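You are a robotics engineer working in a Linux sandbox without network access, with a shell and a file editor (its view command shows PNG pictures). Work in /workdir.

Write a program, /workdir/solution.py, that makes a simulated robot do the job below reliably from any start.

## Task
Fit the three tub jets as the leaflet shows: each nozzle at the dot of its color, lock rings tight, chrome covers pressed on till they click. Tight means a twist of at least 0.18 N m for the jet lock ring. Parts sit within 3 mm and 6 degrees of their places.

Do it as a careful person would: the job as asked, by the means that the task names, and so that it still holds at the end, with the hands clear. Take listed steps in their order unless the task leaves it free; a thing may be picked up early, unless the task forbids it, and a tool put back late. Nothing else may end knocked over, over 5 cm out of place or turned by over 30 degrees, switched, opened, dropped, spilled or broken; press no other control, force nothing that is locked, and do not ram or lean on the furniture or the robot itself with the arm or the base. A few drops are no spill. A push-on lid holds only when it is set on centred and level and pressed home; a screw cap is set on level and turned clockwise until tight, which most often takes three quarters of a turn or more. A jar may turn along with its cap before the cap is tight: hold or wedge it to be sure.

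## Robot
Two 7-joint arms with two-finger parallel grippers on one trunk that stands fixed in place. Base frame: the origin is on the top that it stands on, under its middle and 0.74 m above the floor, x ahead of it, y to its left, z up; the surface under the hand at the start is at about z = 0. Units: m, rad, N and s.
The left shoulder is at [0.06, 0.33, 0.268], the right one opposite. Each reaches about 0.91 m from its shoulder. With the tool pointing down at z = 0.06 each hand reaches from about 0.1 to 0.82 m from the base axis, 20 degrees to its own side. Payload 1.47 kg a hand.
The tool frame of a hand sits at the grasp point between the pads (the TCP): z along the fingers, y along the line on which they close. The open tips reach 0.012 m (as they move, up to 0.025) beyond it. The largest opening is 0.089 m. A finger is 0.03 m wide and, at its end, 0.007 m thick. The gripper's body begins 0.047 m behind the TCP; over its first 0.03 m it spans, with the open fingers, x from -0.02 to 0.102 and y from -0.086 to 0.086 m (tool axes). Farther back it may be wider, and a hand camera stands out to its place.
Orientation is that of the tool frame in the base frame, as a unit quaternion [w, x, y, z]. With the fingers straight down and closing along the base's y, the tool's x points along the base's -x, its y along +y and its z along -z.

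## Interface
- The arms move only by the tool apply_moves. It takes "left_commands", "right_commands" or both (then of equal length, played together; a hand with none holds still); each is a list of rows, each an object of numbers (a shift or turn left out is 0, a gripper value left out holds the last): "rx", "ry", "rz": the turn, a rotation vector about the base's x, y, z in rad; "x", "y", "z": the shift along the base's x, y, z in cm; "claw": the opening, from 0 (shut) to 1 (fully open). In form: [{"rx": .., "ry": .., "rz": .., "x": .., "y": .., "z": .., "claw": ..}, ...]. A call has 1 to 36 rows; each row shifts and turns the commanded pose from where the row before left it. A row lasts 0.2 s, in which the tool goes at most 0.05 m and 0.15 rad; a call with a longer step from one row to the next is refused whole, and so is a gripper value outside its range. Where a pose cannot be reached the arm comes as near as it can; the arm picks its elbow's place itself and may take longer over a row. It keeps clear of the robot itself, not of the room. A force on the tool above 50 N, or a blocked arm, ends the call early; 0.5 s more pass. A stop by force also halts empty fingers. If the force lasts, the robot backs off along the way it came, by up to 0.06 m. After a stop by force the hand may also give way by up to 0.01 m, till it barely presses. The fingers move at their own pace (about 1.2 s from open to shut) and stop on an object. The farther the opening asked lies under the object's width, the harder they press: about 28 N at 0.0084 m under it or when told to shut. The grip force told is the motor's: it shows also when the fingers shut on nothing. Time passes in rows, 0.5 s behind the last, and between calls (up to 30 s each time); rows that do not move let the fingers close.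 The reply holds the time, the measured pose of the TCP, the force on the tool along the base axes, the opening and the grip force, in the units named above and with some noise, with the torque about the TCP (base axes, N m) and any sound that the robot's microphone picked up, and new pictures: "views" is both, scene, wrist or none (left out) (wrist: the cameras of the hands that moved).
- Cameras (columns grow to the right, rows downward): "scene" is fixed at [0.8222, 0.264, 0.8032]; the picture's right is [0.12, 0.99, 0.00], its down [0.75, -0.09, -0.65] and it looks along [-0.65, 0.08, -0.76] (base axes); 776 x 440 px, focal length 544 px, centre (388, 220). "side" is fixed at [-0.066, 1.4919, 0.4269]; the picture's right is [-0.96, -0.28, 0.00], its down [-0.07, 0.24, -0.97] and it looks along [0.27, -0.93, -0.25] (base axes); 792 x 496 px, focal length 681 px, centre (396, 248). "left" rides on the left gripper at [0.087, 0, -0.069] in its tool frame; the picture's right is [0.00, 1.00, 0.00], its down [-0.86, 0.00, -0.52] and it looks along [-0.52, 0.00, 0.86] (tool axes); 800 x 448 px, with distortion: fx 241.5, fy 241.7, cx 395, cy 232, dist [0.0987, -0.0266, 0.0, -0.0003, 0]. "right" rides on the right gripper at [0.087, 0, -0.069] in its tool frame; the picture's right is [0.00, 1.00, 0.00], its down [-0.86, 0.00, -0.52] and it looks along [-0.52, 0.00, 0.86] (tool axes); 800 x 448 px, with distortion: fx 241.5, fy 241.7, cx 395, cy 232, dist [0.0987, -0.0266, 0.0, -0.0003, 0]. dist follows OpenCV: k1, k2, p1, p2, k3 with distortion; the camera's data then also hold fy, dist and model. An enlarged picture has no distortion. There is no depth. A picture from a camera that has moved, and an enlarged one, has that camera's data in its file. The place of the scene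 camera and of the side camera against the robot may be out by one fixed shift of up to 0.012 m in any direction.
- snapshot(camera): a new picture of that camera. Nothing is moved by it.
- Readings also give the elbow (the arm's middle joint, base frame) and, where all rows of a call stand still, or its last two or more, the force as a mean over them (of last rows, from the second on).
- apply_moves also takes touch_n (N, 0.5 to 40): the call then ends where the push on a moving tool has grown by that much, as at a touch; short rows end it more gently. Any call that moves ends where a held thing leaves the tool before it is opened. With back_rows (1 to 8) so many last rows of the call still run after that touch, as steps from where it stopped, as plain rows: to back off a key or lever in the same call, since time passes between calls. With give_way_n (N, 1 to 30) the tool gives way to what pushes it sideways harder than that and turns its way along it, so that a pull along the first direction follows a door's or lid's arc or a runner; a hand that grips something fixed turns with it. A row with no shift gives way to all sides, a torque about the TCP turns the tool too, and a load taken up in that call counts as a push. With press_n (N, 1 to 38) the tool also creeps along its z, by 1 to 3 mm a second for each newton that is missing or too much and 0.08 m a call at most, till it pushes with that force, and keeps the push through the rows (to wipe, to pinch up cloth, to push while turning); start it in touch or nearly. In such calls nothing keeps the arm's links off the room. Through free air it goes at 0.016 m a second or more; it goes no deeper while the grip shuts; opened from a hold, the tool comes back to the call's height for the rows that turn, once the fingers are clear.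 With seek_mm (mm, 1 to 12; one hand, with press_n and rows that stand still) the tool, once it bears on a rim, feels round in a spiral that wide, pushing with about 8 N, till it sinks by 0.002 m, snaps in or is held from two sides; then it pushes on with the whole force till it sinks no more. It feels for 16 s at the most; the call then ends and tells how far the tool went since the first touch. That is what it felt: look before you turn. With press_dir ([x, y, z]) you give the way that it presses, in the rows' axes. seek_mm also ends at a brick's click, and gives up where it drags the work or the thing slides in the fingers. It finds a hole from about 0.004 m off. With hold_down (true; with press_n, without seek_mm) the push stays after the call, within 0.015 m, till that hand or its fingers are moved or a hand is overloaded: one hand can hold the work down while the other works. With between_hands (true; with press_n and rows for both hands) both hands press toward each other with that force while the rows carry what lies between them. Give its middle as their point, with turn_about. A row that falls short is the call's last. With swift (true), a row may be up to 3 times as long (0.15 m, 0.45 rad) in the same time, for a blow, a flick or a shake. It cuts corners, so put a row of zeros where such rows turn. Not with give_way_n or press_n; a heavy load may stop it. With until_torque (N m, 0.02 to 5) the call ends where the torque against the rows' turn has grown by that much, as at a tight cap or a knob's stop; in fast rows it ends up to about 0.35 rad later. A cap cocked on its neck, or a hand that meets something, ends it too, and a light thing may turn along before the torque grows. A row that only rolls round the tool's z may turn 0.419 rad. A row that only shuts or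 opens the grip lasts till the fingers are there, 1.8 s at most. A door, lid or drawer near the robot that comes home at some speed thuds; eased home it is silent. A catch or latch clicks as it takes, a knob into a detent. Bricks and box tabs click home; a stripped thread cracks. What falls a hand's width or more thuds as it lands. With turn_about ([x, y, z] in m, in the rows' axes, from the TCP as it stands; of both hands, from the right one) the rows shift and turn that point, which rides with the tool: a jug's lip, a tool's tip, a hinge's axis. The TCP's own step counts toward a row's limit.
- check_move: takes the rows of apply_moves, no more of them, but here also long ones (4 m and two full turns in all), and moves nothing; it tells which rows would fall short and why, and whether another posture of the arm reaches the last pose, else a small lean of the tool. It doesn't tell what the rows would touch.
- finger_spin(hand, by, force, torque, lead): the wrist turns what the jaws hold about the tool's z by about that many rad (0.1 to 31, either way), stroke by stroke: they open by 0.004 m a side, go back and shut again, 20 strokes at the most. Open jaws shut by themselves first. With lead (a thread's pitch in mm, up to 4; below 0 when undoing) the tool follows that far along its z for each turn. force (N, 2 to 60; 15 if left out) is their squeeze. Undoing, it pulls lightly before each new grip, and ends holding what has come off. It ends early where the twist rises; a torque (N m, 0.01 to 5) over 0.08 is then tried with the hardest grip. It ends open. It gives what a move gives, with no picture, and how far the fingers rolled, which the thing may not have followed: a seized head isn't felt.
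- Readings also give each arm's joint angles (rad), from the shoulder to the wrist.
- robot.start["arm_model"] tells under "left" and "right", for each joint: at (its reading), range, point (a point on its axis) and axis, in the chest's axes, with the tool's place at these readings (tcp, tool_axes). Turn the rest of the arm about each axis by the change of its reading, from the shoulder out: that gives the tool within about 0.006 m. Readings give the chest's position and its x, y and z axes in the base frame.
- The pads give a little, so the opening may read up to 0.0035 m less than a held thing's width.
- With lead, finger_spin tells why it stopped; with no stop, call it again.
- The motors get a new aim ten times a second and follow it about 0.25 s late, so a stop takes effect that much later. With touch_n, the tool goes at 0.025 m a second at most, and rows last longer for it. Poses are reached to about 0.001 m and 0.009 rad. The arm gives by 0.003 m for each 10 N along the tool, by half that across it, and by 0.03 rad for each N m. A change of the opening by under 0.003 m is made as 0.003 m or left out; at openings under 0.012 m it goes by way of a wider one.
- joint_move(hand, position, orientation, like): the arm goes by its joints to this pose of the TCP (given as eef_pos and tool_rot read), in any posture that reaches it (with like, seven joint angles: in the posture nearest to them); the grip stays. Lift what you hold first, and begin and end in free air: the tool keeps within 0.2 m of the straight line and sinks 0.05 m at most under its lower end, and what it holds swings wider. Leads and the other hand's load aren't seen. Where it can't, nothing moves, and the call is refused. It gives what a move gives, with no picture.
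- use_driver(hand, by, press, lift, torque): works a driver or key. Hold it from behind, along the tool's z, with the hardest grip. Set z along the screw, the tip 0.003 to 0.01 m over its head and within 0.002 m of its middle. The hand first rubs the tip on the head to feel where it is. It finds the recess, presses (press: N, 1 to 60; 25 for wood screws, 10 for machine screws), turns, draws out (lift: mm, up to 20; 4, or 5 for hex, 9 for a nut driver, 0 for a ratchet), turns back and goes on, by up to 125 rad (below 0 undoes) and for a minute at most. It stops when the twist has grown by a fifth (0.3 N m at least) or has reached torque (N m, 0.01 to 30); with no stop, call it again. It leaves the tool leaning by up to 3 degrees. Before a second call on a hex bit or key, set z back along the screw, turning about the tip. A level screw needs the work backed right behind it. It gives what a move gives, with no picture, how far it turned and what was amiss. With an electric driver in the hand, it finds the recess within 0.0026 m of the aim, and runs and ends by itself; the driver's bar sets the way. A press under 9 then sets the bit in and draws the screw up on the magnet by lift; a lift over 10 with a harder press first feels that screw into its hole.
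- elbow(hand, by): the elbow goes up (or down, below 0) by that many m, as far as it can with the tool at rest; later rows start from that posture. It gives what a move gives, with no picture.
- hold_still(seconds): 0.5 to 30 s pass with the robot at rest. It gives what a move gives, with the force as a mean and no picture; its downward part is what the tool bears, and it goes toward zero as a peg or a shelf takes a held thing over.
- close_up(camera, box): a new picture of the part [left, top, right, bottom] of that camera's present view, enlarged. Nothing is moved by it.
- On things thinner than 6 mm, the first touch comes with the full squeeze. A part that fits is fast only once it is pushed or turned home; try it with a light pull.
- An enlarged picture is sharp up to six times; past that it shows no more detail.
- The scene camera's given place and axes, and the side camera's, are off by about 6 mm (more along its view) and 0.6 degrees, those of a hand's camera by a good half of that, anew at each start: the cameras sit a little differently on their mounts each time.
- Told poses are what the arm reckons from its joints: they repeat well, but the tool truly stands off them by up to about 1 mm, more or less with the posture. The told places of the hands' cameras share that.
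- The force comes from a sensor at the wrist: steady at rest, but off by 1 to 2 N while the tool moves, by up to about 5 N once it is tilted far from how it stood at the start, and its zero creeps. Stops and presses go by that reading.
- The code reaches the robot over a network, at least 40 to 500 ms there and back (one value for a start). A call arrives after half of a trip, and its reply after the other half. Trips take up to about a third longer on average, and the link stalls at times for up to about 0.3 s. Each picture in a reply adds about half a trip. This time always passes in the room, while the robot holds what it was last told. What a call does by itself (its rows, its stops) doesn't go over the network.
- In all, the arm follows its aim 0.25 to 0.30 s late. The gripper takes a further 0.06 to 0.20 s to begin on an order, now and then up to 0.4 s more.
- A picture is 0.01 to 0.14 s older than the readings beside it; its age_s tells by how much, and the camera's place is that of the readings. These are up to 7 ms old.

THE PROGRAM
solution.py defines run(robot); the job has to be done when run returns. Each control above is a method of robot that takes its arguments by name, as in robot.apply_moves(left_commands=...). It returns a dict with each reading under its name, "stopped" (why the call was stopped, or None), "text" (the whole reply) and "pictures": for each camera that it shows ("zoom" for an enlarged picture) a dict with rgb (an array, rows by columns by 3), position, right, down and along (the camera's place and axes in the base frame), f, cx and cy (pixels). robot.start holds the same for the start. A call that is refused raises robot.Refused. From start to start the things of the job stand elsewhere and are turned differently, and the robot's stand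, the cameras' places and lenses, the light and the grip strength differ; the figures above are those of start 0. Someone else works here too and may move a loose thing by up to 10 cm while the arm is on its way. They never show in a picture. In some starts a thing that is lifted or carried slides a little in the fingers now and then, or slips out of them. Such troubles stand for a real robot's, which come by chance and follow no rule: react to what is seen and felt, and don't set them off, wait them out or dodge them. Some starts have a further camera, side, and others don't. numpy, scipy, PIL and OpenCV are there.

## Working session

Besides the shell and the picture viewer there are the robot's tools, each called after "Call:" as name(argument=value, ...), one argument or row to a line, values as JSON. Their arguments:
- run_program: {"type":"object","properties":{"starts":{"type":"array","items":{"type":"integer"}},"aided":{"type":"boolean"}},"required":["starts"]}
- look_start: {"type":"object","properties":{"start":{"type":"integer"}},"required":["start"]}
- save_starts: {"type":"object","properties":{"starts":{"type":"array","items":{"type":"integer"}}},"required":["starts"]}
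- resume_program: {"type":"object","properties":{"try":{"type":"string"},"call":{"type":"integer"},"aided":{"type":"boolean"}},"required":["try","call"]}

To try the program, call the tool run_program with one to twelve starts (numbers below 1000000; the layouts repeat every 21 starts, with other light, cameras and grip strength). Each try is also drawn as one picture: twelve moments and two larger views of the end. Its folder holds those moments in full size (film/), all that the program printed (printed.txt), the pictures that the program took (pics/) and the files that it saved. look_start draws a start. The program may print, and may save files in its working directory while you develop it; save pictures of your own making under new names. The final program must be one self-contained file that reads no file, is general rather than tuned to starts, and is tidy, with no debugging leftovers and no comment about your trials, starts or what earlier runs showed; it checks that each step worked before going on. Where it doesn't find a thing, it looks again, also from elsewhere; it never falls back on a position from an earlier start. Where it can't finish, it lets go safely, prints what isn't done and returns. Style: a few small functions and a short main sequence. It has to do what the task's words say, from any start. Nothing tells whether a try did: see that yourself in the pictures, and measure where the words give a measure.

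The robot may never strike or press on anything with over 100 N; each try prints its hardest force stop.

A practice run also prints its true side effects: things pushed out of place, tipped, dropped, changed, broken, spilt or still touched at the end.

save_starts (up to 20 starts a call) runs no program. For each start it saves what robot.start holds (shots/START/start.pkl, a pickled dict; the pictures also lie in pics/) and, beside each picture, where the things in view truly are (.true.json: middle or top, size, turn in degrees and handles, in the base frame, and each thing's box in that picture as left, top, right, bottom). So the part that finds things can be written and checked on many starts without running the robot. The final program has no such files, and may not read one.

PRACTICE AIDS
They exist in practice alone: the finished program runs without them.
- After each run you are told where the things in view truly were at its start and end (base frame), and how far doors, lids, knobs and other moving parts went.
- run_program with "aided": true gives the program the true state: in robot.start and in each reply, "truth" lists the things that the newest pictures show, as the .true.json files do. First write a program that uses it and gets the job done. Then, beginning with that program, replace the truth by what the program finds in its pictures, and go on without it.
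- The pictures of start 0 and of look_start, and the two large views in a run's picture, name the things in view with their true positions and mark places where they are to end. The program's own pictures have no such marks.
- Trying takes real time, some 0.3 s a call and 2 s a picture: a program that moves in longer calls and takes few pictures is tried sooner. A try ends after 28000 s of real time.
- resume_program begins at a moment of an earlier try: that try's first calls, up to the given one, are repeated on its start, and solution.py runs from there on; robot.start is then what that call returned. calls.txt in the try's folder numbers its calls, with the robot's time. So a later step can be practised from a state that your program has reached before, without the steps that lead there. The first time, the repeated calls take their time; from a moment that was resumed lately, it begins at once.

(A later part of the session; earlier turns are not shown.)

```bash
cd /workdir && cat dev/build.sh && dev/build.sh && cmp solution.py dev/solution_final.py && python3 -c "import solution" && wc solution.py && sed -n 1,330p solution.py
```

```text
#!/bin/bash
# no argument: the plain program; with an argument: the library parts plus that dev file
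cd /workdir
if [ -z "$1" ]; then cat src/*.py > solution.py; else cat src/*.py dev/$1 > solution.py; fi
  981  5925 47503 solution.py
"""Fits three tub jets: nozzles, then gaskets, then lock rings, then chrome covers."""
from collections import namedtuple
from dataclasses import dataclass, replace
from functools import partial
from itertools import chain, permutations, product

import cv2
import numpy as np
from scipy.optimize import least_squares
from scipy.spatial.transform import Rotation

MM = 0.001
FLAT, UP = np.eye(3)[:2], np.eye(3)[2]


class Shape:
    """A turned part: outer and inner profile as (height, radius) corners in mm, and the score that proves it."""

    def __init__(self, name, sure, outer, inner=()):
        self.name, self.sure = name, sure
        self.outer = np.array(outer) * MM
        self.inner = np.array(inner).reshape(-1, 2) * MM
        self.height, self.radius = self.outer.max(axis=0)

    def rest_height(self, axis):
        """How high its middle lies above what bears it."""
        return self.radius * np.hypot(*axis[:2]) + self.height / 2 * abs(axis[2])

    def contains(self, height, radius):
        wall = np.interp(height, *self.outer.T, left=0, right=0)
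        hole = np.interp(height, *self.inner.T) if len(self.inner) else -1
        return (radius < wall - 0.1 * MM) & (radius > hole + 0.1 * MM)


NOZZLE = Shape("nozzle", 0.36, [(1.5, 13.85), (29.2, 13.85), (30.2, 13), (30.2, 8.75), (54.2, 8.75), (55.7, 7.6)])
GASKET = Shape("gasket", 0.46, [(0.9, 24.35), (4.8, 24.35)], [(0.9, 18.25), (4.8, 18.25)])
RING = Shape("lock ring", 0.52, [(0, 23.2), (14.6, 23.2)], [(0, 18), (10, 18), (10, 9.7), (14.6, 9.7)])
COVER = Shape("cover", 0.33, [(0, 27.95), (21.8, 27.95), (26.9, 20.55)],
              [(0, 25), (22.5, 25), (22.5, 10.95), (26.9, 10.95)])
STEM = Shape("stem", 0.34, [(0, 8.75), (24, 8.75), (25.5, 7.6)])
SOCKET = Shape("socket", 0.4, [(0, 14.4)])
DOT = Shape("dot", 0.5, [(0, 5)])

# Heights above the table: of the kit's surfaces, and of each part's foot once it is home.
BOARD, BAR, PANEL, JET_TOP = 7 * MM, 14 * MM, 57 * MM, 95 * MM
HOME = {SOCKET: 69 * MM, NOZZLE: 39 * MM, STEM: 69.5 * MM, GASKET: PANEL, RING: 61.5 * MM, COVER: 57.5 * MM}
PERCH = {NOZZLE: 4 * MM, GASKET: 15 * MM, RING: 10 * MM, COVER: 7 * MM}    # how far above its home it may be let go
PITCH = 0.1                      # from socket to socket
PANEL_HALF = (0.058, 0.162)      # across and along the row of sockets
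LEAFLET = (0.248, 0.22, 0.48)    # how far beyond the sockets it stands, its half width, its lean

# How a part is held: the opening to come with, the one to ask for, its width, where the tips end on it,
# and the opening with which the tips press on its top.
Grip = namedtuple("Grip", "open shut width edge press")
GRIP = {NOZZLE: Grip(0.036, 0.0, 0.018, 33 * MM, 0.0), GASKET: Grip(0.058, 0.034, 0.034, 0.5 * MM, 0.04),
        RING: Grip(0.058, 0.0, 0.046, 2.5 * MM, 0.024), COVER: Grip(0.069, 0.0, 0.057, 3 * MM, 0.024)}
WIDEST, FINGER = 0.089, 0.015    # the largest opening, half a finger's width
HEADINGS, LEANS = np.arange(36) * np.pi / 18, (0, -0.3, 0.3)
SLANT, SPARE = np.pi / 4, 3 * MM  # the lean that rights a lying nozzle, and the room to leave for it
TIPPING = (1.0, -0.6)            # the leans with which an upturned part is taken and set down
PARKED = np.array([0.3, -0.3, 0.36])  # where the right hand waits
ABOVE_JETS, TRAVEL = 0.135, 0.19  # heights at which the empty hand, and any load too, pass over everything


def unit(vector):
    return vector / np.linalg.norm(vector, axis=-1, keepdims=True)


def level(angle):
    """The level unit vector with this bearing."""
    return np.array([np.cos(angle), np.sin(angle), 0.0])


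def tipped(tilt, heading):
    """The axis of a part whose foot has swung by this angle toward the heading."""
    return UP * np.cos(tilt) - level(heading) * np.sin(tilt)


def bearing(vector):
    return np.arctan2(vector[1], vector[0])


def wrap(angle):
    return (angle + np.pi) % (2 * np.pi) - np.pi


def gap(a, b):
    """The distance between two places as seen from above."""
    return np.hypot(a[0] - b[0], a[1] - b[1])


# ---------------------------------------------------------------- seeing

@dataclass(eq=False)
class Thing:
    """A part with the middle of its foot, its axis and how well the picture bore that out."""
    shape: Shape
    foot: np.ndarray
    axis: np.ndarray
    score: float = 0.0
    colour: str = None
    bar: float = None

    def at(self, height):
        return self.foot + height * self.axis

    @property
    def middle(self):
        return self.at(self.shape.height / 2)

    @property
    def upright(self):
        return self.axis[2] > 0.995

    @property
    def tilted(self):
        return abs(self.axis[2]) < 0.995

    @property
    def bottom(self):
        return self.middle[2] - self.shape.rest_height(self.axis)

    @property
    def on_panel(self):
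        return self.bottom > PANEL - 15 * MM

    @property
    def certainty(self):
        return self.score / self.shape.sure

    @property
    def extent(self):
        """How far it reaches from its middle, sideways and upward."""
        lying = abs(self.axis[2]) < 0.9
        return np.hypot(self.shape.radius, lying * self.shape.height / 2), self.shape.rest_height(self.axis)


def resting(shape, spot, axis):
    """A part that lies on this spot with this axis."""
    return Thing(shape, spot + shape.rest_height(axis) * UP - shape.height / 2 * axis, axis)


class View:
    """A picture of the hand camera, with the camera's pose corrected by its mounting error."""

    def __init__(self, picture, mount):
        self.picture, self.rgb = picture, picture["rgb"]
        told = Rotation.from_matrix(np.column_stack([picture[k] for k in ("right", "down", "along")]))
        self.place = picture["position"] + told.apply(mount[:3])
        self.axes = (told * Rotation.from_rotvec(mount[3:])).as_matrix()
        self.focal, self.centre = picture["f"], np.array([picture["cx"], picture["cy"]])
        self.fields = {}

    def project(self, points):
        local = (points - self.place) @ self.axes
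        return local[..., :2] / local[..., 2:] * self.focal + self.centre

    def on_plane(self, pixel, height):
        ray = self.axes @ np.append((pixel - self.centre) / self.focal, 1)
        return self.place + ray * (height - self.place[2]) / ray[2]

    def shows(self, points):
        pixels = self.project(points)
        ahead = (points - self.place) @ self.axes[:, 2] > 0
        return ahead & np.all((pixels > 0) & (pixels < self.rgb.shape[1::-1]), axis=-1)

    def colours(self, points):
        pixels = self.project(points).astype(np.float32)[None]
        return cv2.remap(self.rgb, pixels, None, cv2.INTER_LINEAR)[0].astype(float)

    def edges(self, blur):
        """Edge directions as doubled angles, faint and strong edges alike, spread by blur pixels."""
        if not self.fields:
            tone = cv2.GaussianBlur(np.sqrt(self.rgb.astype(np.float32) + 8), (0, 0), 1)
            gx, gy = (cv2.Sobel(tone, -1, *order, scale=1 / 8) for order in ((1, 0), (0, 1)))
            field = np.dstack([(gx * gx - gy * gy).mean(2), (2 * gx * gy).mean(2)])
            power = np.linalg.norm(field, axis=2) + 1e-9
            ridge = cv2.morphologyEx(np.sqrt(power), cv2.MORPH_TOPHAT, np.ones((7, 7))) ** 2
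            scale = cv2.dilate(ridge, np.ones((5, 5))) + 0.005 + 12 * np.median(ridge)
            self.fields[0] = field * (ridge / scale / power)[..., None]
        sigma = 2 ** (round(2 * np.log2(max(blur, 0.5))) / 2)
        if sigma not in self.fields:
            self.fields[sigma] = cv2.GaussianBlur(self.fields[0], (0, 0), sigma) * np.float32(np.hypot(1, sigma / 0.8))
        return self.fields[sigma]

    def match(self, points, tangents, blur):
        """How well each set of outline points lies on the picture's edges, about 0 to 1."""
        usual = points[len(points) // 2]
        along = self.project(usual + MM * tangents) - self.project(usual)
        angle = 2 * np.arctan2(along[:, 1], along[:, 0])
        scale = self.focal / ((usual.mean(0) - self.place) @ self.axes[:, 2])
        found = cv2.remap(self.edges(blur * scale), self.project(points).astype(np.float32), None, cv2.INTER_LINEAR)
        return -(found[..., 0] @ np.cos(angle) + found[..., 1] @ np.sin(angle)) / len(angle)


def outline(shape, axis, eye, spacing):
    """The points and directions of the edges that an eye sees; all places are from the part's foot."""
    aside = eye - axis * (eye @ axis)
    front = unit(aside + 1e-6)
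    side = np.cross(axis, front)
    spots = []
    for height, radius in np.vstack([shape.outer, shape.inner]):
        turn = np.linspace(0, 2 * np.pi, int(2 * np.pi * radius / spacing), endpoint=False)
        spots += [(height, radius, angle, 0) for angle in turn]
    for (low, radius), (high, other) in zip(shape.outer, shape.outer[1:]):
        if radius == other < np.linalg.norm(aside):
            flank = np.arccos(radius / np.linalg.norm(aside))
            spots += [(h, radius, a, 1) for h in np.arange(low, high, spacing)[1:] for a in (flank, -flank)]
    height, radius, angle, straight = np.array(spots).T[..., None]
    points = height * axis + radius * (np.cos(angle) * front + np.sin(angle) * side)
    tangents = np.where(straight, axis, np.cos(angle) * side - np.sin(angle) * front)
    sight = points[:, None] + unit(eye - points)[:, None] * np.geomspace(0.5 * MM, 60 * MM, 20)[:, None]
    up = sight @ axis
    hidden = shape.contains(up, np.linalg.norm(sight - up[..., None] * axis, axis=2)).any(1)
    return points[~hidden], tangents[~hidden]


def fit(view, guess, shifts, turns=()):
    """Lay a part's outline on the picture; shifts and turns are vectors as long as the guess may be off."""
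    shifts, turns = np.reshape(shifts, (-1, 3)), np.reshape(turns, (-1, 3))
    shape, half = guess.shape, guess.shape.height / 2
    mean, spread = np.zeros(len(shifts) + len(turns)), np.eye(len(shifts) + len(turns)) * 0.36
    middle, axis = guess.middle, guess.axis
    random = np.random.default_rng(0)
    for blur in np.geomspace(np.linalg.norm(shifts, axis=1).max() / 6, 0.1 * MM, 10):
        points, tangents = outline(shape, axis, view.place - middle + half * axis, 3 * MM)
        points -= half * axis
        steps = np.clip(random.multivariate_normal(mean, spread, 250), -1.2, 1.2) - mean
        moved = middle + (steps[:, :len(shifts)] @ shifts)[:, None] + points
        if len(turns):
            moved += np.cross((steps[:, len(shifts):] @ turns)[:, None], points)
        best = steps[np.argsort(view.match(moved, tangents, blur))[-20:]]
        mean += best.mean(0)
        spread = 0.2 * spread + np.atleast_2d(np.cov(best.T))
        middle = guess.middle + mean[:len(shifts)] @ shifts
        axis = Rotation.from_rotvec(mean[len(shifts):] @ turns).apply(guess.axis)
    foot = middle - half * axis
    points, tangents = outline(shape, axis, view.place - foot, 2 * MM)
    return replace(guess, foot=foot, axis=axis, score=view.match(foot + points[None], tangents, 0.15 * MM)[0])


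def search(view, shape, axis, height, middle, reach, step=2 * MM):
    """The best places for a part with this axis and its foot at this height, in a square round middle."""
    side = 25
    grid = (np.indices((side, side, 1)).reshape(3, -1).T - [side // 2, side // 2, 0]) * step
    span = np.arange(-np.ceil(reach / side / step - 0.5), reach / side / step + 0.5) * side * step
    found = []
    for foot in (np.array([middle[0] + x, middle[1] + y, height]) for x in span for y in span):
        if view.shows(foot + grid[::side + 1]).any():
            points, tangents = outline(shape, axis, view.place - foot, 6 * MM)
            scores = view.match(foot + grid[:, None] + points, tangents, 0.4 * step)
            found.append(Thing(shape, foot + grid[scores.argmax()], axis, scores.max()))
    return sorted(found, key=lambda thing: -thing.score)


def spot_near(view, thing, depth=0.0):
    """An upright thing found anew within a few centimetres, and so far off along the line of sight."""
    guesses = search(view, thing.shape, UP, thing.foot[2], thing.foot, 0.025, MM)[:3]
    fits = [fit(view, guess, [*FLAT * 2 * MM, unit(view.place - guess.foot) * depth]) for guess in guesses]
    return max(fits, key=lambda seen: seen.score, default=replace(thing, score=0))


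def circle(middle, radius):
    return middle + radius * np.array([level(angle) for angle in HEADINGS])


def colour_at(view, points):
    red, _, blue = np.median(view.colours(points), axis=0) + 5
    return "blue" if blue > 1.5 * red else "yellow" if blue < 0.64 * red else "grey"


def bar_under(view, gasket):
    """The bearing of the wooden bar that shows through a gasket."""
    red, _, blue = view.colours(circle(gasket.foot, 12 * MM)).T
    return np.angle((red - blue) @ np.exp(2j * HEADINGS)) / 2


# ---------------------------------------------------------------- moving

def tool_axes(heading, lean):
    """Fingers down with the camera toward the heading, then leant about the closing line."""
    front = level(heading)
    return Rotation.from_matrix(np.column_stack([front, np.cross(front, UP), -UP])) * Rotation.from_rotvec([0, lean, 0])


def tip_reach(opening):
    """How far the fingertips reach beyond the TCP."""
    return np.sqrt(0.055 ** 2 - (opening / 2 - 0.009) ** 2) - 0.030


def row(shift, turn=(0, 0, 0)):
    return dict(zip(("x", "y", "z", "rx", "ry", "rz"), map(float, [*(100 * np.asarray(shift)), *turn])))


STILL = row(np.zeros(3))


class Hand:
    """The left hand; place, heading and lean are the pose that it is commanded to."""

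    def __init__(self, robot):
        self.robot, self.reading, self.mount, self.heard = robot, robot.start, np.zeros(6), ""
        self.base = np.array(robot.start["arm_model"]["left"]["point"][0]) * [1, 1, 0]
        self.adopt_pose()
        self.lens = robot.start["pictures"]["left"]
        seen = View(self.lens, self.mount)
        self.eye = self.axes.inv().apply(seen.place - self.place)
        self.eye_axes = self.axes.inv() * Rotation.from_matrix(seen.axes)

    @property
    def tcp(self):
        return np.array(self.reading["left_eef_pos"])

    @property
    def opening(self):
        return self.reading["left_grip_width"]

    def adopt_pose(self):
        """Go on from the measured pose."""
        self.place = self.tcp
        self.axes = Rotation.from_quat(np.roll(self.reading["left_tool_rot"], -1))
        _, closing, fingers = self.axes.as_matrix().T
        self.heading = bearing(closing) + np.pi / 2
        self.lean = np.arctan2(fingers @ level(self.heading), -fingers[2])

    def path(self, place, heading, lean, step, twist=0.14):
        """Rows that lead to a pose in an arc round the arm's base, the wrist turning the way it can."""
        def polar(place, heading, lean):
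            around = bearing(place - self.base)
            return np.array([gap(place, self.base), around, place[2], wrap(heading - around), lean])
```

```bash
cd /workdir && for f in runs/050_*/log.txt; do grep -H -n -B2 -A1 "left the tool" $f | cut -c1-260; done | head -80
```

```text
runs/050_start100/log.txt-405-417 [1046.6]   press (cover) -> 0.0011
runs/050_start100/log.txt-406-418 [1049.9]   apply ease p=[254.4 350.  109.2] w=0.0212 ff=0.0 F=[-6.9, -6.0, 18.9] Tz=0.04  {'heard': 'snap'}
runs/050_start100/log.txt:407:419 [1050.9]   apply  p=[251.6 351.1 125.4] w=0.024 ff=0.1 F=[-0.1, 0.0, -1.0] Tz=0.01 row 2: the held thing left the tool 
runs/050_start100/log.txt-408-420 [1052.2] mount -> True
runs/050_start103/log.txt-200-160 [ 293.7]       apply 5 p=[303.3 737.1  29.4] w=0.036 ff=0.1 F=[1.0, 0.0, 0.7] Tz=0.04  
runs/050_start103/log.txt-201-161 [ 295.4]       apply  p=[303.3 737.   29.5] w=0.0177 ff=27.5 F=[0.8, 0.2, 0.5] Tz=0.04  
runs/050_start103/log.txt:202:162 [ 296.7]       apply  p=[302.9 736.9  59.8] w=0.0 ff=16.1 F=[0.7, 0.1, 0.2] Tz=0.04 row 2: the held thing left the tool 
runs/050_start103/log.txt-203-167 [ 301.4]     take -> None
runs/050_start104/log.txt-443-462 [1172.2]   press (cover) -> 0.0020
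runs/050_start104/log.txt-444-463 [1175.5]   apply ease p=[256.2 149.8 109.3] w=0.024 ff=3.2 F=[-2.8, 11.5, 32.0] Tz=-0.09  {'heard': 'snap'}
runs/050_start104/log.txt:445:464 [1176.6]   apply  p=[252.9 150.5 122.4] w=0.0225 ff=0.0 F=[1.3, 0.0, -0.3] Tz=0.0 row 2: the held thing left the tool 
runs/050_start104/log.txt-446-465 [1177.9] mount -> True
runs/050_start105/log.txt-381-398 [ 925.3]   press (cover) -> 0.0017
runs/050_start105/log.txt-382-399 [ 928.8]   apply ease p=[254.6 247.6 109.4] w=0.02 ff=0.0 F=[-11.0, -1.3, 24.5] Tz=0.07  {'heard': 'snap'}
runs/050_start105/log.txt:383:400 [ 929.7]   apply  p=[252.7 250.5 123.7] w=0.0241 ff=1.1 F=[-0.4, -0.2, -1.0] Tz=-0.01 row 2: the held thing left the tool 
runs/050_start105/log.txt-384-401 [ 930.8] mount -> True
--
runs/050_start105/log.txt-425-442 [1002.0]   take -> <cover  [408.1  39.4   7.3] ax=[0. 0. 1.] s=0.48>
runs/050_start105/log.txt-426-442 [1002.0]   set_on blue <cover  [408.1  39.4   7.3] ax=[0. 0. 1.] s=0.48> 0
runs/050_start105/log.txt:427:444 [1004.7]     apply  p=[412.9 195.5 139.1] w=0.0166 ff=1.1 F=[-0.2, -0.2, -0.4] Tz=0.0 row 5: the held thing left the tool {'heard': 'thud'}
runs/050_start105/log.txt-428-446 [1007.8]     picture #65
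--
runs/050_start105/log.txt-462-483 [1069.5]   press (cover) -> 0.0014
runs/050_start105/log.txt-463-484 [1072.6]   apply ease p=[254.3 449.6 109.1] w=0.0255 ff=1.9 F=[-3.2, -4.9, 15.6] Tz=0.03  {'heard': 'snap'}
runs/050_start105/log.txt:464:485 [1073.4]   apply  p=[251.7 449.4 126.7] w=0.0241 ff=0.1 F=[-0.4, 0.0, -0.6] Tz=0.0 row 2: the held thing left the tool 
runs/050_start105/log.txt-465-486 [1074.5] mount -> True
runs/050_start106/log.txt-453-469 [1011.7]   press (cover) -> 0.0019
runs/050_start106/log.txt-454-470 [1014.9]   apply ease p=[255.6 449.8 109.1] w=0.0289 ff=2.1 F=[-0.9, -6.8, 16.3] Tz=-0.01  {'heard': 'snap'}
runs/050_start106/log.txt:455:471 [1015.7]   apply  p=[252.4 449.5 127. ] w=0.0239 ff=0.0 F=[0.7, -0.5, -0.6] Tz=-0.01 row 2: the held thing left the tool 
runs/050_start106/log.txt-456-472 [1016.8] mount -> True
runs/050_start107/log.txt-204-192 [ 332.1]   take -> <gasket  [303.5 135.2  14.2] ax=[0. 0. 1.] s=0.68 bar=0.02>
runs/050_start107/log.txt-205-192 [ 332.1]   set_on yellow <gasket  [303.5 135.2  14.2] ax=[0. 0. 1.] s=0.68 bar=0.02> 0
runs/050_start107/log.txt:206:193 [ 333.1]     apply  p=[299.7 185.8 134.9] w=0.0339 ff=0.0 F=[0.0, 0.2, -0.2] Tz=0.0 row 2: the held thing left the tool {'heard': 'thud'}
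runs/050_start107/log.txt-207-196 [ 335.9]     picture #37
runs/050_start108/log.txt-410-406 [ 918.4]   press (cover) -> 0.0013
runs/050_start108/log.txt-411-407 [ 921.5]   apply ease p=[254.8 349.3 109.2] w=0.0196 ff=0.1 F=[-5.8, -2.3, 21.5] Tz=-0.02  {'heard': 'snap'}
runs/050_start108/log.txt:412:408 [ 922.3]   apply  p=[252.3 349.4 124.8] w=0.0244 ff=0.0 F=[0.3, 0.9, -0.5] Tz=-0.01 row 2: the held thing left the tool 
runs/050_start108/log.txt-413-409 [ 923.4] mount -> True
--
runs/050_start108/log.txt-443-442 [ 981.5]   press (cover) -> 0.0010
runs/050_start108/log.txt-444-443 [ 984.5]   apply ease p=[255.5 148.9 108.9] w=0.0237 ff=4.5 F=[-5.0, 10.5, 32.0] Tz=-0.04  {'heard': 'snap'}
runs/050_start108/log.txt:445:444 [ 985.4]   apply  p=[252.6 150.1 120.5] w=0.0237 ff=0.1 F=[0.0, 0.4, -0.2] Tz=0.0 row 2: the held thing left the tool 
runs/050_start108/log.txt-446-445 [ 986.5] mount -> True
--
runs/050_start108/log.txt-476-475 [1035.0]   press (cover) -> 0.0013
runs/050_start108/log.txt-477-476 [1038.0]   apply ease p=[254.1 248.4 108.8] w=0.0252 ff=1.7 F=[-5.9, 1.0, 18.4] Tz=-0.02  {'heard': 'snap'}
runs/050_start108/log.txt:478:477 [1038.8]   apply  p=[252.5 250.3 125.5] w=0.0244 ff=0.0 F=[0.0, 0.8, -0.5] Tz=-0.01 row 2: the held thing left the tool 
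runs/050_start108/log.txt-479-478 [1039.9] mount -> True
runs/050_start109/log.txt-435-455 [ 998.9]   press (cover) -> 0.0011
runs/050_start109/log.txt-436-456 [1002.4]   apply ease p=[255.4 450.6 109. ] w=0.0291 ff=2.3 F=[-1.1, -6.5, 15.2] Tz=-0.06  {'heard': 'snap'}
runs/050_start109/log.txt:437:457 [1003.2]   apply  p=[253.  450.4 127.5] w=0.0221 ff=0.1 F=[0.0, -0.3, 0.2] Tz=0.0 row 2: the held thing left the tool 
runs/050_start109/log.txt-438-458 [1004.3] mount -> True
runs/050_start110/log.txt-429-458 [ 993.5]   press (cover) -> 0.0013
runs/050_start110/log.txt-430-459 [ 996.5]   apply ease p=[254.2 349.7 108.6] w=0.0292 ff=1.3 F=[-4.1, -2.4, 16.5] Tz=0.05  {'heard': 'snap'}
runs/050_start110/log.txt:431:460 [ 997.2]   apply  p=[252.2 349.9 126.5] w=0.022 ff=0.0 F=[0.4, 0.4, -0.4] Tz=-0.01 row 2: the held thing left the tool 
runs/050_start110/log.txt-432-461 [ 998.2] mount -> True
runs/050_start111/log.txt-450-472 [1094.8]   press (cover) -> 0.0011
runs/050_start111/log.txt-451-473 [1097.9]   apply ease p=[253.6 453.1 109.5] w=0.0211 ff=2.0 F=[-12.4, -1.5, 33.0] Tz=-0.14  {'heard': 'snap'}
runs/050_start111/log.txt:452:474 [1098.9]   apply  p=[252.5 450.2 120.9] w=0.0236 ff=0.1 F=[0.9, 0.4, -0.6] Tz=-0.02 row 2: the held thing left the tool 
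runs/050_start111/log.txt-453-475 [1100.1] mount -> True
```

```bash
cd /workdir && sed -n 330,660p solution.py
```

```text
            return np.array([gap(place, self.base), around, place[2], wrap(heading - around), lean])

        start, end = polar(self.place, self.heading, self.lean), polar(place, heading, lean)
        wrist = self.reading["left_joint angles"][6]
        start[3] = wrist + wrap(start[3] - wrist)
        change = end - start
        length = np.linalg.norm(change[:3] * [1, max(start[0], end[0]), 1])
        count = int(max(length / step, np.hypot(change[1] + change[3], change[4]) / twist)) + 1
        rows, last, last_axes = [], self.place, self.axes
        for radius, around, height, wrist, tilt in np.linspace(start, end, count + 1)[1:]:
            spot, axes = self.base + radius * level(around) + height * UP, tool_axes(around + wrist, tilt)
            rows.append(row(spot - last, (axes * last_axes.inv()).as_rotvec()))
            last, last_axes = spot, axes
        return rows

    def send(self, rows, **options):
        """Play rows; why they were stopped, if they were."""
        self.reading = self.robot.apply_moves(left_commands=list(rows), **options)
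        self.heard += self.reading.get("heard") or ""
        return self.reading["stopped"] or ""

    def move(self, place, heading=None, lean=None, step=40 * MM, opening=None, **options):
        """Go to a pose; False if the hand was stopped or fell short."""
        heading, lean = self.heading if heading is None else heading, self.lean if lean is None else lean
        for _ in range(2):
            rows = self.path(place, heading, lean, step) + [STILL]
            if opening is not None:
                rows[0]["claw"] = opening / WIDEST
            for part in np.array_split(rows, len(rows) // 37 + 1):
                if stopped := self.send(part, **options):
                    break
            miss = self.tcp - place
            if stopped or np.linalg.norm(miss) > 6 * MM:
                self.adopt_pose()
                if "left the tool" in stopped:
                    continue
                return False
            self.place = self.tcp - np.clip(0.7 * miss, -0.4 * MM, 0.4 * MM)
            self.heading, self.lean, self.axes = heading, lean, tool_axes(heading, lean)
            if np.linalg.norm(miss) < 1.5 * MM:
                return True
        return False

    def rise(self, height=TRAVEL):
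        """Go straight up to this height, if below it."""
        return any(self.place[2] > height - 2 * MM or self.move(np.append(self.place[:2], height)) for _ in range(2))

    def reaches(self, place, heading, lean):
        """Whether the arm can come down to this pose from the travel height."""
        rows = self.path(np.append(place[:2], TRAVEL), heading, lean, step=60 * MM, twist=0.4)
        rows += [row((place[2] - TRAVEL) / 8 * UP)] * 8
        return "every row is in reach" in self.robot.check_move(left_commands=rows)["text"]

    def cramp(self, place, heading, lean):
        """How much nearer the shoulder, or farther behind it, this pose puts the wrist than the arm likes."""
        fingers = tool_axes(heading, lean).apply(UP)
        wrist = place - 0.247 * fingers - self.base - 0.268 * UP
        span = np.hypot(np.linalg.norm(np.cross(wrist, fingers)) - 0.077, wrist @ fingers)
        return max(0.134 - span, -wrist[0], 0)

    def grip(self, opening):
        self.send([{"claw": opening / WIDEST}])

    def holds(self, shape):
        """Whether the fingers press on something as wide as this part; a doubtful reading is taken again."""
        for _ in range(3):
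            if self.opening > GRIP[shape].width - 4 * MM and self.reading["left_finger_force"] > 0.9:
                return True
            self.send([STILL])
        return False

    def bear_down(self, force, **options):
        """Press down with this force for a moment."""
        self.send([STILL] * 9, press_n=force, press_dir=[0, 0, -1], **options)
        self.adopt_pose()

    def look(self, spot, half):
        """An enlarged picture that reaches half above and below the spot."""
        local = self.eye_axes.inv().apply(self.axes.inv().apply(spot - self.place) - self.eye)
        lens, size = self.lens, np.array(self.lens["rgb"].shape[1::-1])
        ray = local[:2] / local[2]
        ray *= np.polyval([*lens["dist"][1::-1], 1], ray @ ray)
        extent = min(lens["f"] * half / local[2] / size[1], 0.5) * size
        middle = np.clip(ray * lens["f"] + [lens["cx"], lens["cy"]], extent, size - extent)
        box = [int(edge) for edge in (*(middle - extent), *(middle + extent))]
        return View(self.robot.close_up(camera="left", box=box)["pictures"]["zoom"], self.mount)


# ---------------------------------------------------------------- what is where

def hand_points(opening):
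    """Points on the hand's surface in the tool frame: fingers, links, housing, camera, motor box and wrist."""
    tip, inner = tip_reach(opening), opening / 2
    finger = [(0, 0), (0, 0.007), (0.012, 0.012), (0.025, 0.012), (0.038, 0.012), (0.046, 0.021), (0.061, 0.034)]
    points = [(x, inner + out, tip - back) for back, out in finger for x in (-FINGER, 0, FINGER)]
    points += [(x, inner + 0.042, z) for x in (-0.02, 0.02) for z in (-0.05, -0.08)]
    points += [(x, y, z) for x, z in ((0.104, -0.047), (0.112, -0.08), (0.07, -0.06), (-0.066, -0.07), (-0.066, -0.11))
               for y in (0, 0.024)]
    points += [(x, 0.03, z) for x in (-0.045, 0.045) for z in (-0.15, -0.2, -0.25, -0.3)]
    return np.vstack([points, np.array(points) * [1, -1, 1]])


def rests(shape, sought, fallen):
    """The ways a part can lie, as its axis and the height of its foot; there are more for one that has fallen."""
    supports, axes = {BAR if shape is GASKET else BOARD}, [UP]
    if shape is sought is NOZZLE:
        axes += [level(angle) for angle in np.arange(24) * np.pi / 12]
    if shape in fallen:
        supports |= {BOARD, PANEL}
        axes += [-UP] * (shape in (RING, COVER))
    return [(axis, resting(shape, top * UP, axis).foot[2]) for top in supports for axis in axes]


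class Room:
    """The sockets by colour, each as the topmost thing that marks it, and the loose parts."""

    def __init__(self, hand):
        self.hand, self.jets, self.leaflet = hand, {}, None
        self.things, self.vacant, self.misses, self.last_seen, self.fallen = [], [], [], {}, set()

    def panel_frame(self):
        """The panel's middle, and the level directions across it (away from the arm) and along it."""
        feet = np.array([jet.foot for jet in self.jets.values()]) * [1, 1, 0]
        middle = feet.mean(0)
        along = np.linalg.svd(feet - middle)[2][0]
        across = np.cross(along, UP)
        return middle, np.array([across * np.sign(across @ (middle - self.hand.base)), along])

    def beyond_panel(self, points):
        middle, axes = self.panel_frame()
        return (abs((points - middle) @ axes.T) - PANEL_HALF).max(axis=-1)

    def way_out(self, thing):
        """The shift that brings a thing out from under the panel's rim."""
        middle, axes = self.panel_frame()
        offset = (thing.middle - middle) @ axes.T
        side = np.argmax(abs(offset) - PANEL_HALF)
        depth = 0 if thing.on_panel else max(0.036 - self.beyond_panel(thing.middle), 0)
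        return axes[side] * np.sign(offset[side]) * depth

    def before_leaflet(self, points):
        (middle, axes), (distance, half, lean) = self.leaflet, LEAFLET
        across, along = np.moveaxis((points - middle) @ axes.T, -1, 0)
        return np.maximum((distance - across) * np.cos(lean) + points[..., 2] * np.sin(lean), abs(along) - half)

    def clearance(self, place, heading, lean, opening, apart_from):
        """The least distance between the hand at this pose and all that stands around."""
        points = place + tool_axes(heading, lean).apply(hand_points(opening))
        posts = [(jet.foot, COVER.radius, JET_TOP) for jet in self.jets.values()]
        posts += [(thing.middle, thing.extent[0], thing.middle[2] + thing.extent[1])
                  for thing in self.things if thing is not apart_from]
        distances = [np.maximum(gap(points.T, spot) - radius, points[:, 2] - top) for spot, radius, top in posts]
        if not apart_from.on_panel:
            distances.append(np.maximum(self.beyond_panel(points), points[:, 2] - PANEL))
        return np.min([*distances, self.before_leaflet(points)])

    def overview(self, spot, height=0.28):
        """A wide picture from above the spot; to see far out, the hand leans rather than reaches."""
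        hand = self.hand
        distance, heading = gap(spot, hand.base), bearing(spot - hand.base)
        above = hand.base + np.clip(distance - 0.02, 0.18, 0.5) * level(heading) + height * UP
        hand.rise()
        hand.move(above, heading, 0.4 if distance > 0.58 else 0.0)
        return hand.look(spot * [1, 1, 0], height / 2)

    def tour(self, near):
        """Overviews that cover the table in front of the arm, beginning at this place."""
        stops = [self.hand.base + distance * level(angle) for distance in (0.2, 0.34, 0.48, 0.62)
                 for angle in np.arange(-1.15, 1.9, 0.25 / distance)]
        return map(self.overview, [near, *sorted(stops, key=lambda stop: gap(stop, near))])

    def peek(self):
        """A slanted picture of what lies under the panel's far rim."""
        middle, (across, _) = self.panel_frame()
        rim = middle + PANEL_HALF[0] * across
        self.hand.rise()
        self.hand.move(rim + 0.04 * across + 0.16 * UP, bearing(across), min(LEANS))
        return self.hand.look(rim, 0.08)

    def sockets_in(self, view):
        """The three sockets in a row, by the colour of the dot beside each; empty if they don't all show."""
        found = []
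        for shape in {jet.shape for jet in self.jets.values()} or {SOCKET}:
            guesses = search(view, shape, UP, HOME[shape], view.place, 0.35)[:9]
            found += [seen for guess in guesses if (seen := fit(view, guess, FLAT * 2 * MM)).certainty > 1]
        for trio in permutations(sorted(found, key=lambda thing: -thing.certainty), 3):
            first, middle, last = (jet.foot for jet in trio)
            if abs(gap(first, last) - 2 * PITCH) < 12 * MM and gap(middle, (first + last) / 2) < 3 * MM:
                jets = {}
                for jet in trio:
                    dots = search(view, DOT, UP, PANEL, jet.foot, 0.055, MM)
                    for dot in [d for d in dots if d.certainty > 1 and 0.03 < gap(d.foot, jet.foot) < 0.058][:1]:
                        foot = np.append(jet.foot[:2], HOME[jet.shape])
                        jets[colour_at(view, dot.foot[None])] = replace(jet, foot=foot)
                if len(jets) == 3:
                    return jets
        return {}

    def find_panel(self):
        for view in self.tour(self.hand.base + 0.21 * level(0)):
            if jets := self.sockets_in(view):
                self.jets = jets
                self.leaflet = self.leaflet or self.panel_frame()
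                return True
        return False

    def sockets_by_ease(self):
        return sorted(self.jets.values(), key=lambda jet: abs(gap(jet.foot, self.hand.base) - 0.22))

    def in_sight(self, view, thing):
        """Whether a loose part could lie there and show in full."""
        if thing.on_panel:
            free = all(gap(thing.middle, jet.foot) > 0.02 for jet in self.jets.values())
            return free and self.beyond_panel(thing.foot) < 0
        through = view.on_plane(view.project(thing.middle), PANEL)
        rim = circle(thing.middle, thing.shape.radius)
        return self.beyond_panel(through) > 0 and self.before_leaflet(thing.foot) > 0 and view.shows(rim).all()

    def scan(self, view, sought):
        """Note the loose parts that a picture shows, of the sought kind and those that come after it."""
        kinds = list(GRIP)[list(GRIP).index(sought):]
        guesses = [guess for shape in kinds for axis, height in rests(shape, sought, self.fallen)
                   for guess in search(view, shape, axis, height, view.place, 0.35, (2 if axis[2] else 3) * MM)[:8]]
        fits, found = {}, []
        for guess in sorted(guesses, key=lambda guess: -guess.certainty)[:60]:
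            alike = fits.setdefault((guess.shape, guess.axis[2]), [])
            if guess.certainty > 0.7 and self.in_sight(view, guess) and not beside(guess, alike):
                thing = examine(view, guess, 2 * MM, guess.shape in self.fallen)
                alike += [thing] if thing.certainty > 1 else []
        for thing in sorted(chain(*fits.values()), key=lambda thing: -thing.certainty) + self.things:
            found += [] if beside(thing, found) else [thing]
        self.things = found

    def tried(self, thing):
        """The headings and leans with which taking a part from this place has failed."""
        return [pose for missed, *pose in self.misses if beside(thing, [missed])]

    def known(self, shape, colour):
        alike = [thing for thing in self.things
                 if thing.shape is shape and thing.colour in (None, colour) and len(self.tried(thing)) < 4]
        return max(alike, key=lambda thing: (thing.upright, -gap(thing.foot, self.jets[colour].foot)), default=None)

    def find(self, shape, colour):
        """A loose part of this shape for this jet; where none is known, look round, and then again for a fallen one."""
        for _ in range(2):
            views = self.tour(self.last_seen.get(shape, self.jets[colour].foot))
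            while not self.known(shape, colour) and (view := next(views, None)):
                self.scan(view, shape)
            if not self.known(shape, colour):
                self.scan(self.peek(), shape)
            if thing := self.known(shape, colour):
                return thing
            self.fallen.add(shape)
            self.misses.clear()
        return None


def beside(thing, others):
    """Whether one of the others is so near that it must be the same part."""
    return any(gap(thing.middle, other.middle) < 0.026 for other in others)


def examine(view, guess, slack, fallen):
    """Fit a loose part, and read a nozzle's colour or the bar that a gasket lies on."""
    shifts = [*FLAT * slack, unit(view.place - guess.middle) * 10 * MM]
    thing = fit(view, guess, shifts, UP * 0.15 if guess.tilted else [])
    fallen = fallen and guess.shape is not NOZZLE
    if fallen and (askew := fit(view, guess, shifts, np.eye(3) * 0.3)).score > thing.score + 0.08:
        thing = askew
    if thing.shape is NOZZLE:
        thing.colour = colour_at(view, circle(thing.at(25 * MM), 11.5 * MM))
    if thing.shape is GASKET:
        thing.bar = bar_under(view, thing) if abs(thing.bottom - BAR) < 3.5 * MM else None
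    return thing


def calibrate(hand, socket):
    """Find how the camera sits on the hand, from one socket seen at several headings and heights."""
    out, pictures = bearing(socket.foot - hand.base), []
    for turn, ahead, height in ((0, 0.03, 0.22), (1.6, -0.04, 0.2), (1.6, 0, 0.125), (0, 0, 0.125), (-1.6, 0, 0.125),
                                (-1.6, -0.04, 0.2)):
        hand.move(socket.foot * [1, 1, 0] + ahead * level(out + turn) + height * UP, out + turn, 0)
        pictures.append(hand.look(socket.foot, 0.045).picture)

    def misfit(unknown, sights):
        mount, place = unknown[:6], unknown[6:]
        misses = [View(picture, mount).on_plane(pixel, HOME[SOCKET])[:2] - place for picture, pixel in sights]
        return np.append(np.ravel(misses) / (0.2 * MM), mount / (5 * MM))

    for depth in (10 * MM, 2 * MM):
        views = [View(picture, hand.mount) for picture in pictures]
        sights = [(view.picture, view.project(seen.foot)) for view in views
                  if (seen := spot_near(view, socket, depth)).certainty > 1]
        best = least_squares(misfit, [*hand.mount, *socket.foot[:2]], x_scale=MM, loss="soft_l1", args=[sights])
        hand.mount = best.x[:6]
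    return len(sights) >= 5 and abs(best.fun[:-6]).max() < 4


# ---------------------------------------------------------------- picking

def grip_place(thing, heading, lean):
    """Where the TCP belongs so that the fingers hold the part as deep as they can."""
    grip, corner, fingers = GRIP[thing.shape], FINGER * abs(np.sin(lean)), tool_axes(heading, lean).apply(UP)
    if thing.upright:
        tips = thing.at(grip.edge + corner - (thing.bar is not None) * 5 * MM)
    elif thing.shape is NOZZLE:
        tips = thing.at(grip.edge - MM + FINGER * np.cos(lean) + 22 * MM * max(fingers @ thing.axis, 0))
        tips += UP * (2.5 * MM + corner - thing.shape.radius)
    else:
        tips = thing.middle + FINGER * fingers
        tips[2] = max(tips[2], thing.bottom + 2.5 * MM + corner)
    return tips - fingers * tip_reach(grip.width)


def best_grip(hand, room, thing, choices, needed=-np.inf):
    """Of these headings and leans, the roomiest and plainest that the arm can reach the thing with."""
    rated = []
    for heading, lean in choices:
        place = grip_place(thing, heading, lean)
        wrist = abs(wrap(heading - bearing(place - hand.base)))
        misses = sum(abs(wrap(way - heading)) + abs(tilt - lean) < 0.3 for way, tilt in room.tried(thing))
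        ease = min(room.clearance(place, heading, lean, GRIP[thing.shape].open, thing), 12 * MM)
        ease -= 0.4 * hand.cramp(place, heading, lean) + 10 * MM * misses
        if wrist < 2.5 and ease > needed:
            rated.append((wrist + 25 * abs(lean) - ease / MM, heading, lean))
    return next(((heading, lean) for _, heading, lean in sorted(rated)
                 if hand.reaches(grip_place(thing, heading, lean), heading, lean)), None)


def plain_choices(thing):
    """A gasket is taken across its bar, and with straight fingers, since it springs out of leaning ones."""
```

```bash
cd /workdir && sed -n 660,981p solution.py
```

```text
    """A gasket is taken across its bar, and with straight fingers, since it springs out of leaning ones."""
    way, headings = bearing(thing.axis) if thing.tilted else thing.bar, HEADINGS
    if way is not None:
        headings = [way + half + turn for half in (0, np.pi) for turn in ((0,) if thing.tilted else (0, -0.2, 0.2))]
    return list(product(headings, (0,) if thing.shape is GASKET else LEANS))


def rim_choices(room, thing):
    """The grips that lean in under the panel's rim, if that keeps straight fingers from the thing."""
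    if thing.tilted or thing.on_panel or room.beyond_panel(thing.middle) > FINGER + SPARE:
        return []
    out = room.way_out(thing)
    return [(bearing(out), min(LEANS)), (bearing(-out), max(LEANS))]


def close_on(hand, room, thing, heading, lean):
    """Go down on the thing, close on it and lift it; False if it was missed."""
    grip, place = GRIP[thing.shape], grip_place(thing, heading, lean)
    hand.move(np.append(place[:2], hand.place[2]), heading, lean)
    hand.move(place, heading, lean, step=4 * MM, touch_n=5)
    if np.linalg.norm(hand.tcp - place) < 2.5 * MM:
        hand.grip(grip.shut)
        if hand.opening < grip.width + 4 * MM and hand.holds(thing.shape):
            hand.move(place + room.way_out(thing) + 0.03 * UP)
            return hand.rise(ABOVE_JETS) and hand.holds(thing.shape)
        hand.grip(grip.open)
    return False


def take(hand, room, thing, heading, lean):
    """Look closely at a thing and pick it up; how it lay, or None if it is gone or was missed."""
    place = grip_place(thing, heading, lean)
    hand.move(np.append(place[:2], TRAVEL), heading, lean, opening=GRIP[thing.shape].open)
    hand.move(np.append(place[:2], thing.middle[2] + thing.extent[1] + 0.055), heading, lean, step=5 * MM, touch_n=5)
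    seen = examine(hand.look(thing.middle, 0.045), thing, 8 * MM, thing.shape in room.fallen)
    room.things.remove(thing)
    room.last_seen[thing.shape] = thing.middle
    if seen.certainty > 1 and seen.colour == thing.colour:
        askew = wrap(2 * (bearing(seen.axis) - heading)) / 2 if seen.tilted else 0
        if close_on(hand, room, seen, heading + askew, lean):
            return seen
    room.misses.append((thing, heading, lean))
    return None


def put_down(hand, room, thing, heading, lean):
    """Set the held part down as this thing, and let go; False if it was lost on the way."""
    place = grip_place(thing, heading, lean)
    hand.rise()
    hand.move(np.append(place[:2], TRAVEL), heading, lean)
    if hand.holds(thing.shape):
        hand.move(place + 0.025 * UP, heading, lean)
    room.things = [other for other in room.things if not beside(other, [thing])]
    room.last_seen[thing.shape] = thing.middle
    if kept := hand.holds(thing.shape):
        hand.move(place - 8 * MM * UP, heading, lean, step=2 * MM, touch_n=3)
        room.things.append(thing)
    else:
        room.fallen.add(thing.shape)
    hand.grip(GRIP[thing.shape].open)
    return kept


def stand_up(hand, room, thing):
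    """Take a lying nozzle by its stem with the hand aslant, slant the hand the other way and set it down.

    Where there is no room for that grip, take it from above and lay it where there is."""
    way = bearing(-thing.axis)
    choice = best_grip(hand, room, thing, [(way, SLANT)], SPARE) or best_grip(hand, room, thing, plain_choices(thing))
    taken = choice and take(hand, room, thing, *choice)
    if not (taken and hand.rise()):
        return
    for spot in [taken.middle - NOZZLE.radius * UP] * (not taken.on_panel) + room.vacant:
        if choice[1] == SLANT:
            goal = replace(taken, foot=spot, axis=UP)
            if pose := best_grip(hand, room, goal, [(heading, -SLANT) for heading in HEADINGS], SPARE):
                return put_down(hand, room, goal, *pose)
            continue
        for new_way in bearing(spot - hand.base) + np.array([1.5, -1.5, 1, -1, 2, -2, 0]):
            goal = replace(taken, foot=spot + NOZZLE.radius * (UP + 2 * level(new_way)), axis=-level(new_way))
            poses = [(new_way + choice[0] - way, choice[1]), (new_way, SLANT)]
            if all(best_grip(hand, room, goal, [pose], 3 * SPARE) for pose in poses):
                return put_down(hand, room, goal, *poses[0])
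    put_down(hand, room, taken, *choice)


def turn_over(hand, room, held):
    """Set a fallen part down on a free place; tip an upturned one onto its edge, and from there onto its foot."""
    tilts = (np.pi, np.pi / 2, 0) if held.axis[2] < 0 else (0,)
    for spot, turn in product(room.vacant, (1.5, -1.5, 1, -1, 2, -2)):
        heading = bearing(spot - hand.base) + turn
        stages = [resting(held.shape, spot, tipped(tilt, heading)) for tilt in tilts]
        if all(best_grip(hand, room, stages[0], [(heading, lean)], 2 * SPARE) for lean in TIPPING):
            kept = put_down(hand, room, stages[0], heading, hand.lean)
            for now, then in zip(stages, stages[1:]):
                if kept and hand.move(grip_place(now, heading, TIPPING[0]), heading, TIPPING[0]):
                    hand.grip(GRIP[held.shape].shut)
                    kept = put_down(hand, room, then, heading, TIPPING[1])
            return
    put_down(hand, room, held, hand.heading, hand.lean)


def draw_out(hand, room, thing, heading, lean):
    """Reach as far under the panel's rim as the fingers go, and slide the part out into the open."""
    grip, out, fingers = GRIP[thing.shape], room.way_out(thing), tool_axes(heading, lean).apply(UP)
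    place = grip_place(thing, heading, lean) - max(thing.bottom - BOARD, 0) * UP
    at_rim, above = (place + fingers * (height - place[2]) / fingers[2] for height in (PANEL - 5 * MM, ABOVE_JETS))
    short = unit(out) * max(FINGER - room.beyond_panel(at_rim), 0)
    if hand.move(above + short, heading, lean, opening=grip.open) and hand.move(place + short, step=4 * MM, touch_n=5):
        hand.grip(grip.shut)
        hand.move(place + short + out + MM * UP, step=4 * MM, touch_n=8)
        hand.grip(grip.open)
    room.things.remove(thing)
    room.last_seen[thing.shape] = thing.middle
    room.misses.append((thing, heading, lean))


def pick(hand, room, shape, colour):
    """Find a part and lift it upright; how it stood and was taken, or None."""
    for _ in range(12):
        if not (thing := room.find(shape, colour)):
            break
        room.scan(room.overview(thing.middle, 0.23), shape)
        if not (thing := room.known(shape, colour)):
            continue
        if shape is NOZZLE and thing.tilted:
            stand_up(hand, room, thing)
        elif choice := best_grip(hand, room, thing, rim_choices(room, thing)):
            draw_out(hand, room, thing, *choice)
        elif choice := best_grip(hand, room, thing, plain_choices(thing)):
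            if (taken := take(hand, room, thing, *choice)) and taken.upright:
                return taken, *choice
            if taken:
                turn_over(hand, room, taken)
    return None


# ---------------------------------------------------------------- fitting

def over(hand, jet, height, turn=0.8, lean=0.0, back=0.0):
    """Bring the TCP over a socket, or so far short of it, with the wrist so far turned."""
    heading = bearing(jet.foot - hand.base) + turn
    spot, clear = jet.foot * [1, 1, 0] - back * level(heading), max(height, ABOVE_JETS)
    return (hand.rise(clear) and hand.move(spot + clear * UP, heading, lean)
            and (height == clear or hand.move(spot + height * UP)))


def hover(hand, room, colour, height, lean):
    """Carry the held part to just short of its socket and see where that is now; None if it isn't found."""
    for turn in (0.8, -0.8, 0):
        jet = room.jets[colour]
        if not over(hand, jet, height, turn, lean, back=0.04):
            return None
        seen = spot_near(hand.look(jet.middle, 0.045), jet)
        if seen.certainty > 1:
            jet.foot = seen.foot
            return jet
        if turn < 0:
            room.find_panel()
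    return None


def in_hand(hand, held, usual):
    """From the TCP to the foot of the held part, which may have slid down or, less likely, sideways."""
    across, closing, _ = hand.axes.as_matrix().T
    guess = Thing(held.shape, hand.tcp + usual, UP)
    view, shifts = hand.look(guess.middle, 0.04), [closing * 1.5 * MM, UP * 8 * MM]
    sunk = fit(view, guess, [across * 0.5 * MM, *shifts])
    askew = fit(view, guess, [across * 7 * MM, *shifts], closing * 0.1)
    seen = askew if askew.score > sunk.score + 0.12 else sunk
    return seen.foot - hand.tcp if seen.score > 0.25 else usual


def set_on(hand, room, colour, held, lean):
    """Lower the held part into or onto its socket; True if it got as far down as it goes unfastened."""
    shape = held.shape
    for _ in range(3):
        height = JET_TOP + 0.02 + grip_place(held, 0, lean)[2] - held.foot[2]
        jet = hand.holds(shape) and hover(hand, room, colour, height, lean)
        if not (jet and hand.holds(shape)):
            return False
        usual = held.foot - grip_place(held, hand.heading, lean)
        if shape is GASKET:
            hand.move(jet.foot * [1, 1, 0] - usual + (JET_TOP + 0.02) * UP)
            hand.move(hand.place - 0.03 * UP, step=4 * MM, touch_n=3)
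            hand.grip(GRIP[GASKET].shut)
            if not hand.holds(GASKET):
                return False
        offset = in_hand(hand, held, usual)
        hand.move(np.append(jet.foot[:2] - offset[:2], hand.place[2]))
        for _ in range(3):
            hand.move(np.append(hand.place[:2], HOME[shape] - 3 * MM - offset[2]), step=3 * MM, touch_n=3)
            hand.bear_down(15 if shape is GASKET else 6, give_way_n=1.5)
            if hand.tcp[2] + offset[2] < HOME[shape] + PERCH[shape]:
                return True
    return False


def press(hand, jet, shape, force=4, turn=0.8):
    """Press on a part's top with the fingertips; how far above its home they came to rest."""
    opening = GRIP[shape].press
    home = HOME[shape] + shape.height + tip_reach(opening)
    hand.rise(ABOVE_JETS)
    hand.grip(opening)
    if over(hand, jet, home + 0.02, turn):
        hand.move(np.append(jet.foot[:2], home - 0.016), step=2 * MM, touch_n=force)
    return hand.tcp[2] - home


def surround(hand, jet, tips, opening, turn=0.8):
    """Lower the open fingers on both sides of what sits on a socket, till their tips are at this height."""
    hand.rise(ABOVE_JETS)
    hand.grip(opening)
    place = np.append(jet.foot[:2], tips + tip_reach(0.046))
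    return over(hand, jet, place[2] + 0.025, turn) and hand.move(place, step=4 * MM, touch_n=5)


def centre(hand, jet, shape, tips):
    """Close the fingers from two sides on a part that hangs askew, which shifts it onto the socket's axis."""
    for turn in (0.8, -0.8):
        if surround(hand, jet, tips, 2 * shape.radius + 0.024, turn):
            hand.grip(2 * shape.radius)
            hand.grip(GRIP[shape].open)


def seat_nozzle(hand, jet, height):
    jet.shape, jet.foot = STEM, np.append(jet.foot[:2], HOME[STEM])
    return height < 2 * MM or press(hand, jet, NOZZLE, 15) < 2 * MM


def seat_gasket(hand, jet, height):
    for force in (20, 30, 30, 40):
        if height > 12 * MM or force > 20:
            centre(hand, jet, GASKET, PANEL + 2 * MM)
        heights = [press(hand, jet, GASKET, force, turn) for turn in (0.8, -0.8)]
        if max(np.abs(heights)) < 2.2 * MM:
            return True
    return False


def screw_ring(hand, jet, height):
    for _ in range(4):
        tight = False
        if surround(hand, jet, HOME[RING] + np.clip(height, 0, 9 * MM) + 5 * MM, GRIP[RING].open):
            hand.reading = hand.robot.finger_spin(hand="left", by=28, force=20, torque=0.25, lead=2)
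            hand.adopt_pose()
            tight = "torque asked" in (hand.reading["stopped"] or "")
        height = press(hand, jet, RING)
        if tight and abs(height) < 2.2 * MM:
            return True
    return False


def click_cover(hand, jet, height, covered):
    """Press till snaps outnumber pops by the number of covers, as a touch on any jet can spring a fitted one."""
    covered.insert(0, jet)
    for (force, turn), cover in [((20, 0.8), jet), *product(((30, -0.8), (38, 0), (38, 0.8)), covered)]:
        if force > 20:
            press(hand, cover, COVER, turn=turn)
        hand.bear_down(force)
        hand.rise(ABOVE_JETS)
        if hand.heard.count("snap") - hand.heard.count("pop") >= len(covered):
            return True
    return False


def mount(hand, room, colour, shape, fasten):
    """Fetch one part, put it on its socket, feel that it is there, and fasten it."""
    for _ in range(4):
        if not (picked := pick(hand, room, shape, colour)):
            break
        held, heading, lean = picked
        if not set_on(hand, room, colour, held, lean) and hand.holds(shape):
            put_down(hand, room, held, heading, lean)
            continue
        hand.grip(GRIP[shape].open)
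        if shape is NOZZLE and not held.on_panel:
            room.vacant.append(held.foot)
        jet = room.jets[colour]
        if gap(hand.tcp, jet.foot) < 0.025 and (height := press(hand, jet, shape)) > -2 * MM:
            return fasten(hand, jet, height)
        room.fallen.add(shape)
        room.scan(room.overview(room.panel_frame()[0]), shape)
    return False


def survey(hand, room):
    """Find the panel, calibrate the camera on a socket and measure the panel again; the jets' colours in turn."""
    if room.find_panel() and any(calibrate(hand, socket) for socket in room.sockets_by_ease()) and room.find_panel():
        nozzles = {colour: room.find(NOZZLE, colour) for colour in room.jets}
        return sorted(nozzles, key=lambda colour: not (nozzles[colour] and nozzles[colour].upright))
    print("The panel's sockets were not found.")
    return []


def let_go(hand):
    """Set down whatever the hand holds, right below it."""
    hand.adopt_pose()
    if hand.holds(NOZZLE):
        hand.move(np.append(hand.place[:2], 0.03), step=4 * MM, touch_n=3)
        hand.grip(min(hand.opening + 0.016, WIDEST))


def run(robot):
    steps = {NOZZLE: seat_nozzle, GASKET: seat_gasket, RING: screw_ring, COVER: partial(click_cover, covered=[])}
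    due = {colour: list(steps) for colour in ("blue", "yellow", "grey")}
    hand = Hand(robot)
    room = Room(hand)
    try:
        robot.apply_moves(right_commands=[row((PARKED - robot.start["right_eef_pos"]) / 20)] * 20)
        colours = survey(hand, room)
        for shape, fasten in steps.items():
            for colour in colours * 2:
                if due[colour][:1] == [shape] and mount(hand, room, colour, shape, fasten):
                    due[colour].remove(shape)
    except robot.Refused as refusal:
        print(f"The robot refused a call: {refusal}")
        let_go(hand)
    hand.rise(0.25)
    for colour, shapes in due.items():
        if shapes:
            print(f"Not done on the {colour} jet: {', '.join(shape.name for shape in shapes)}.")
```

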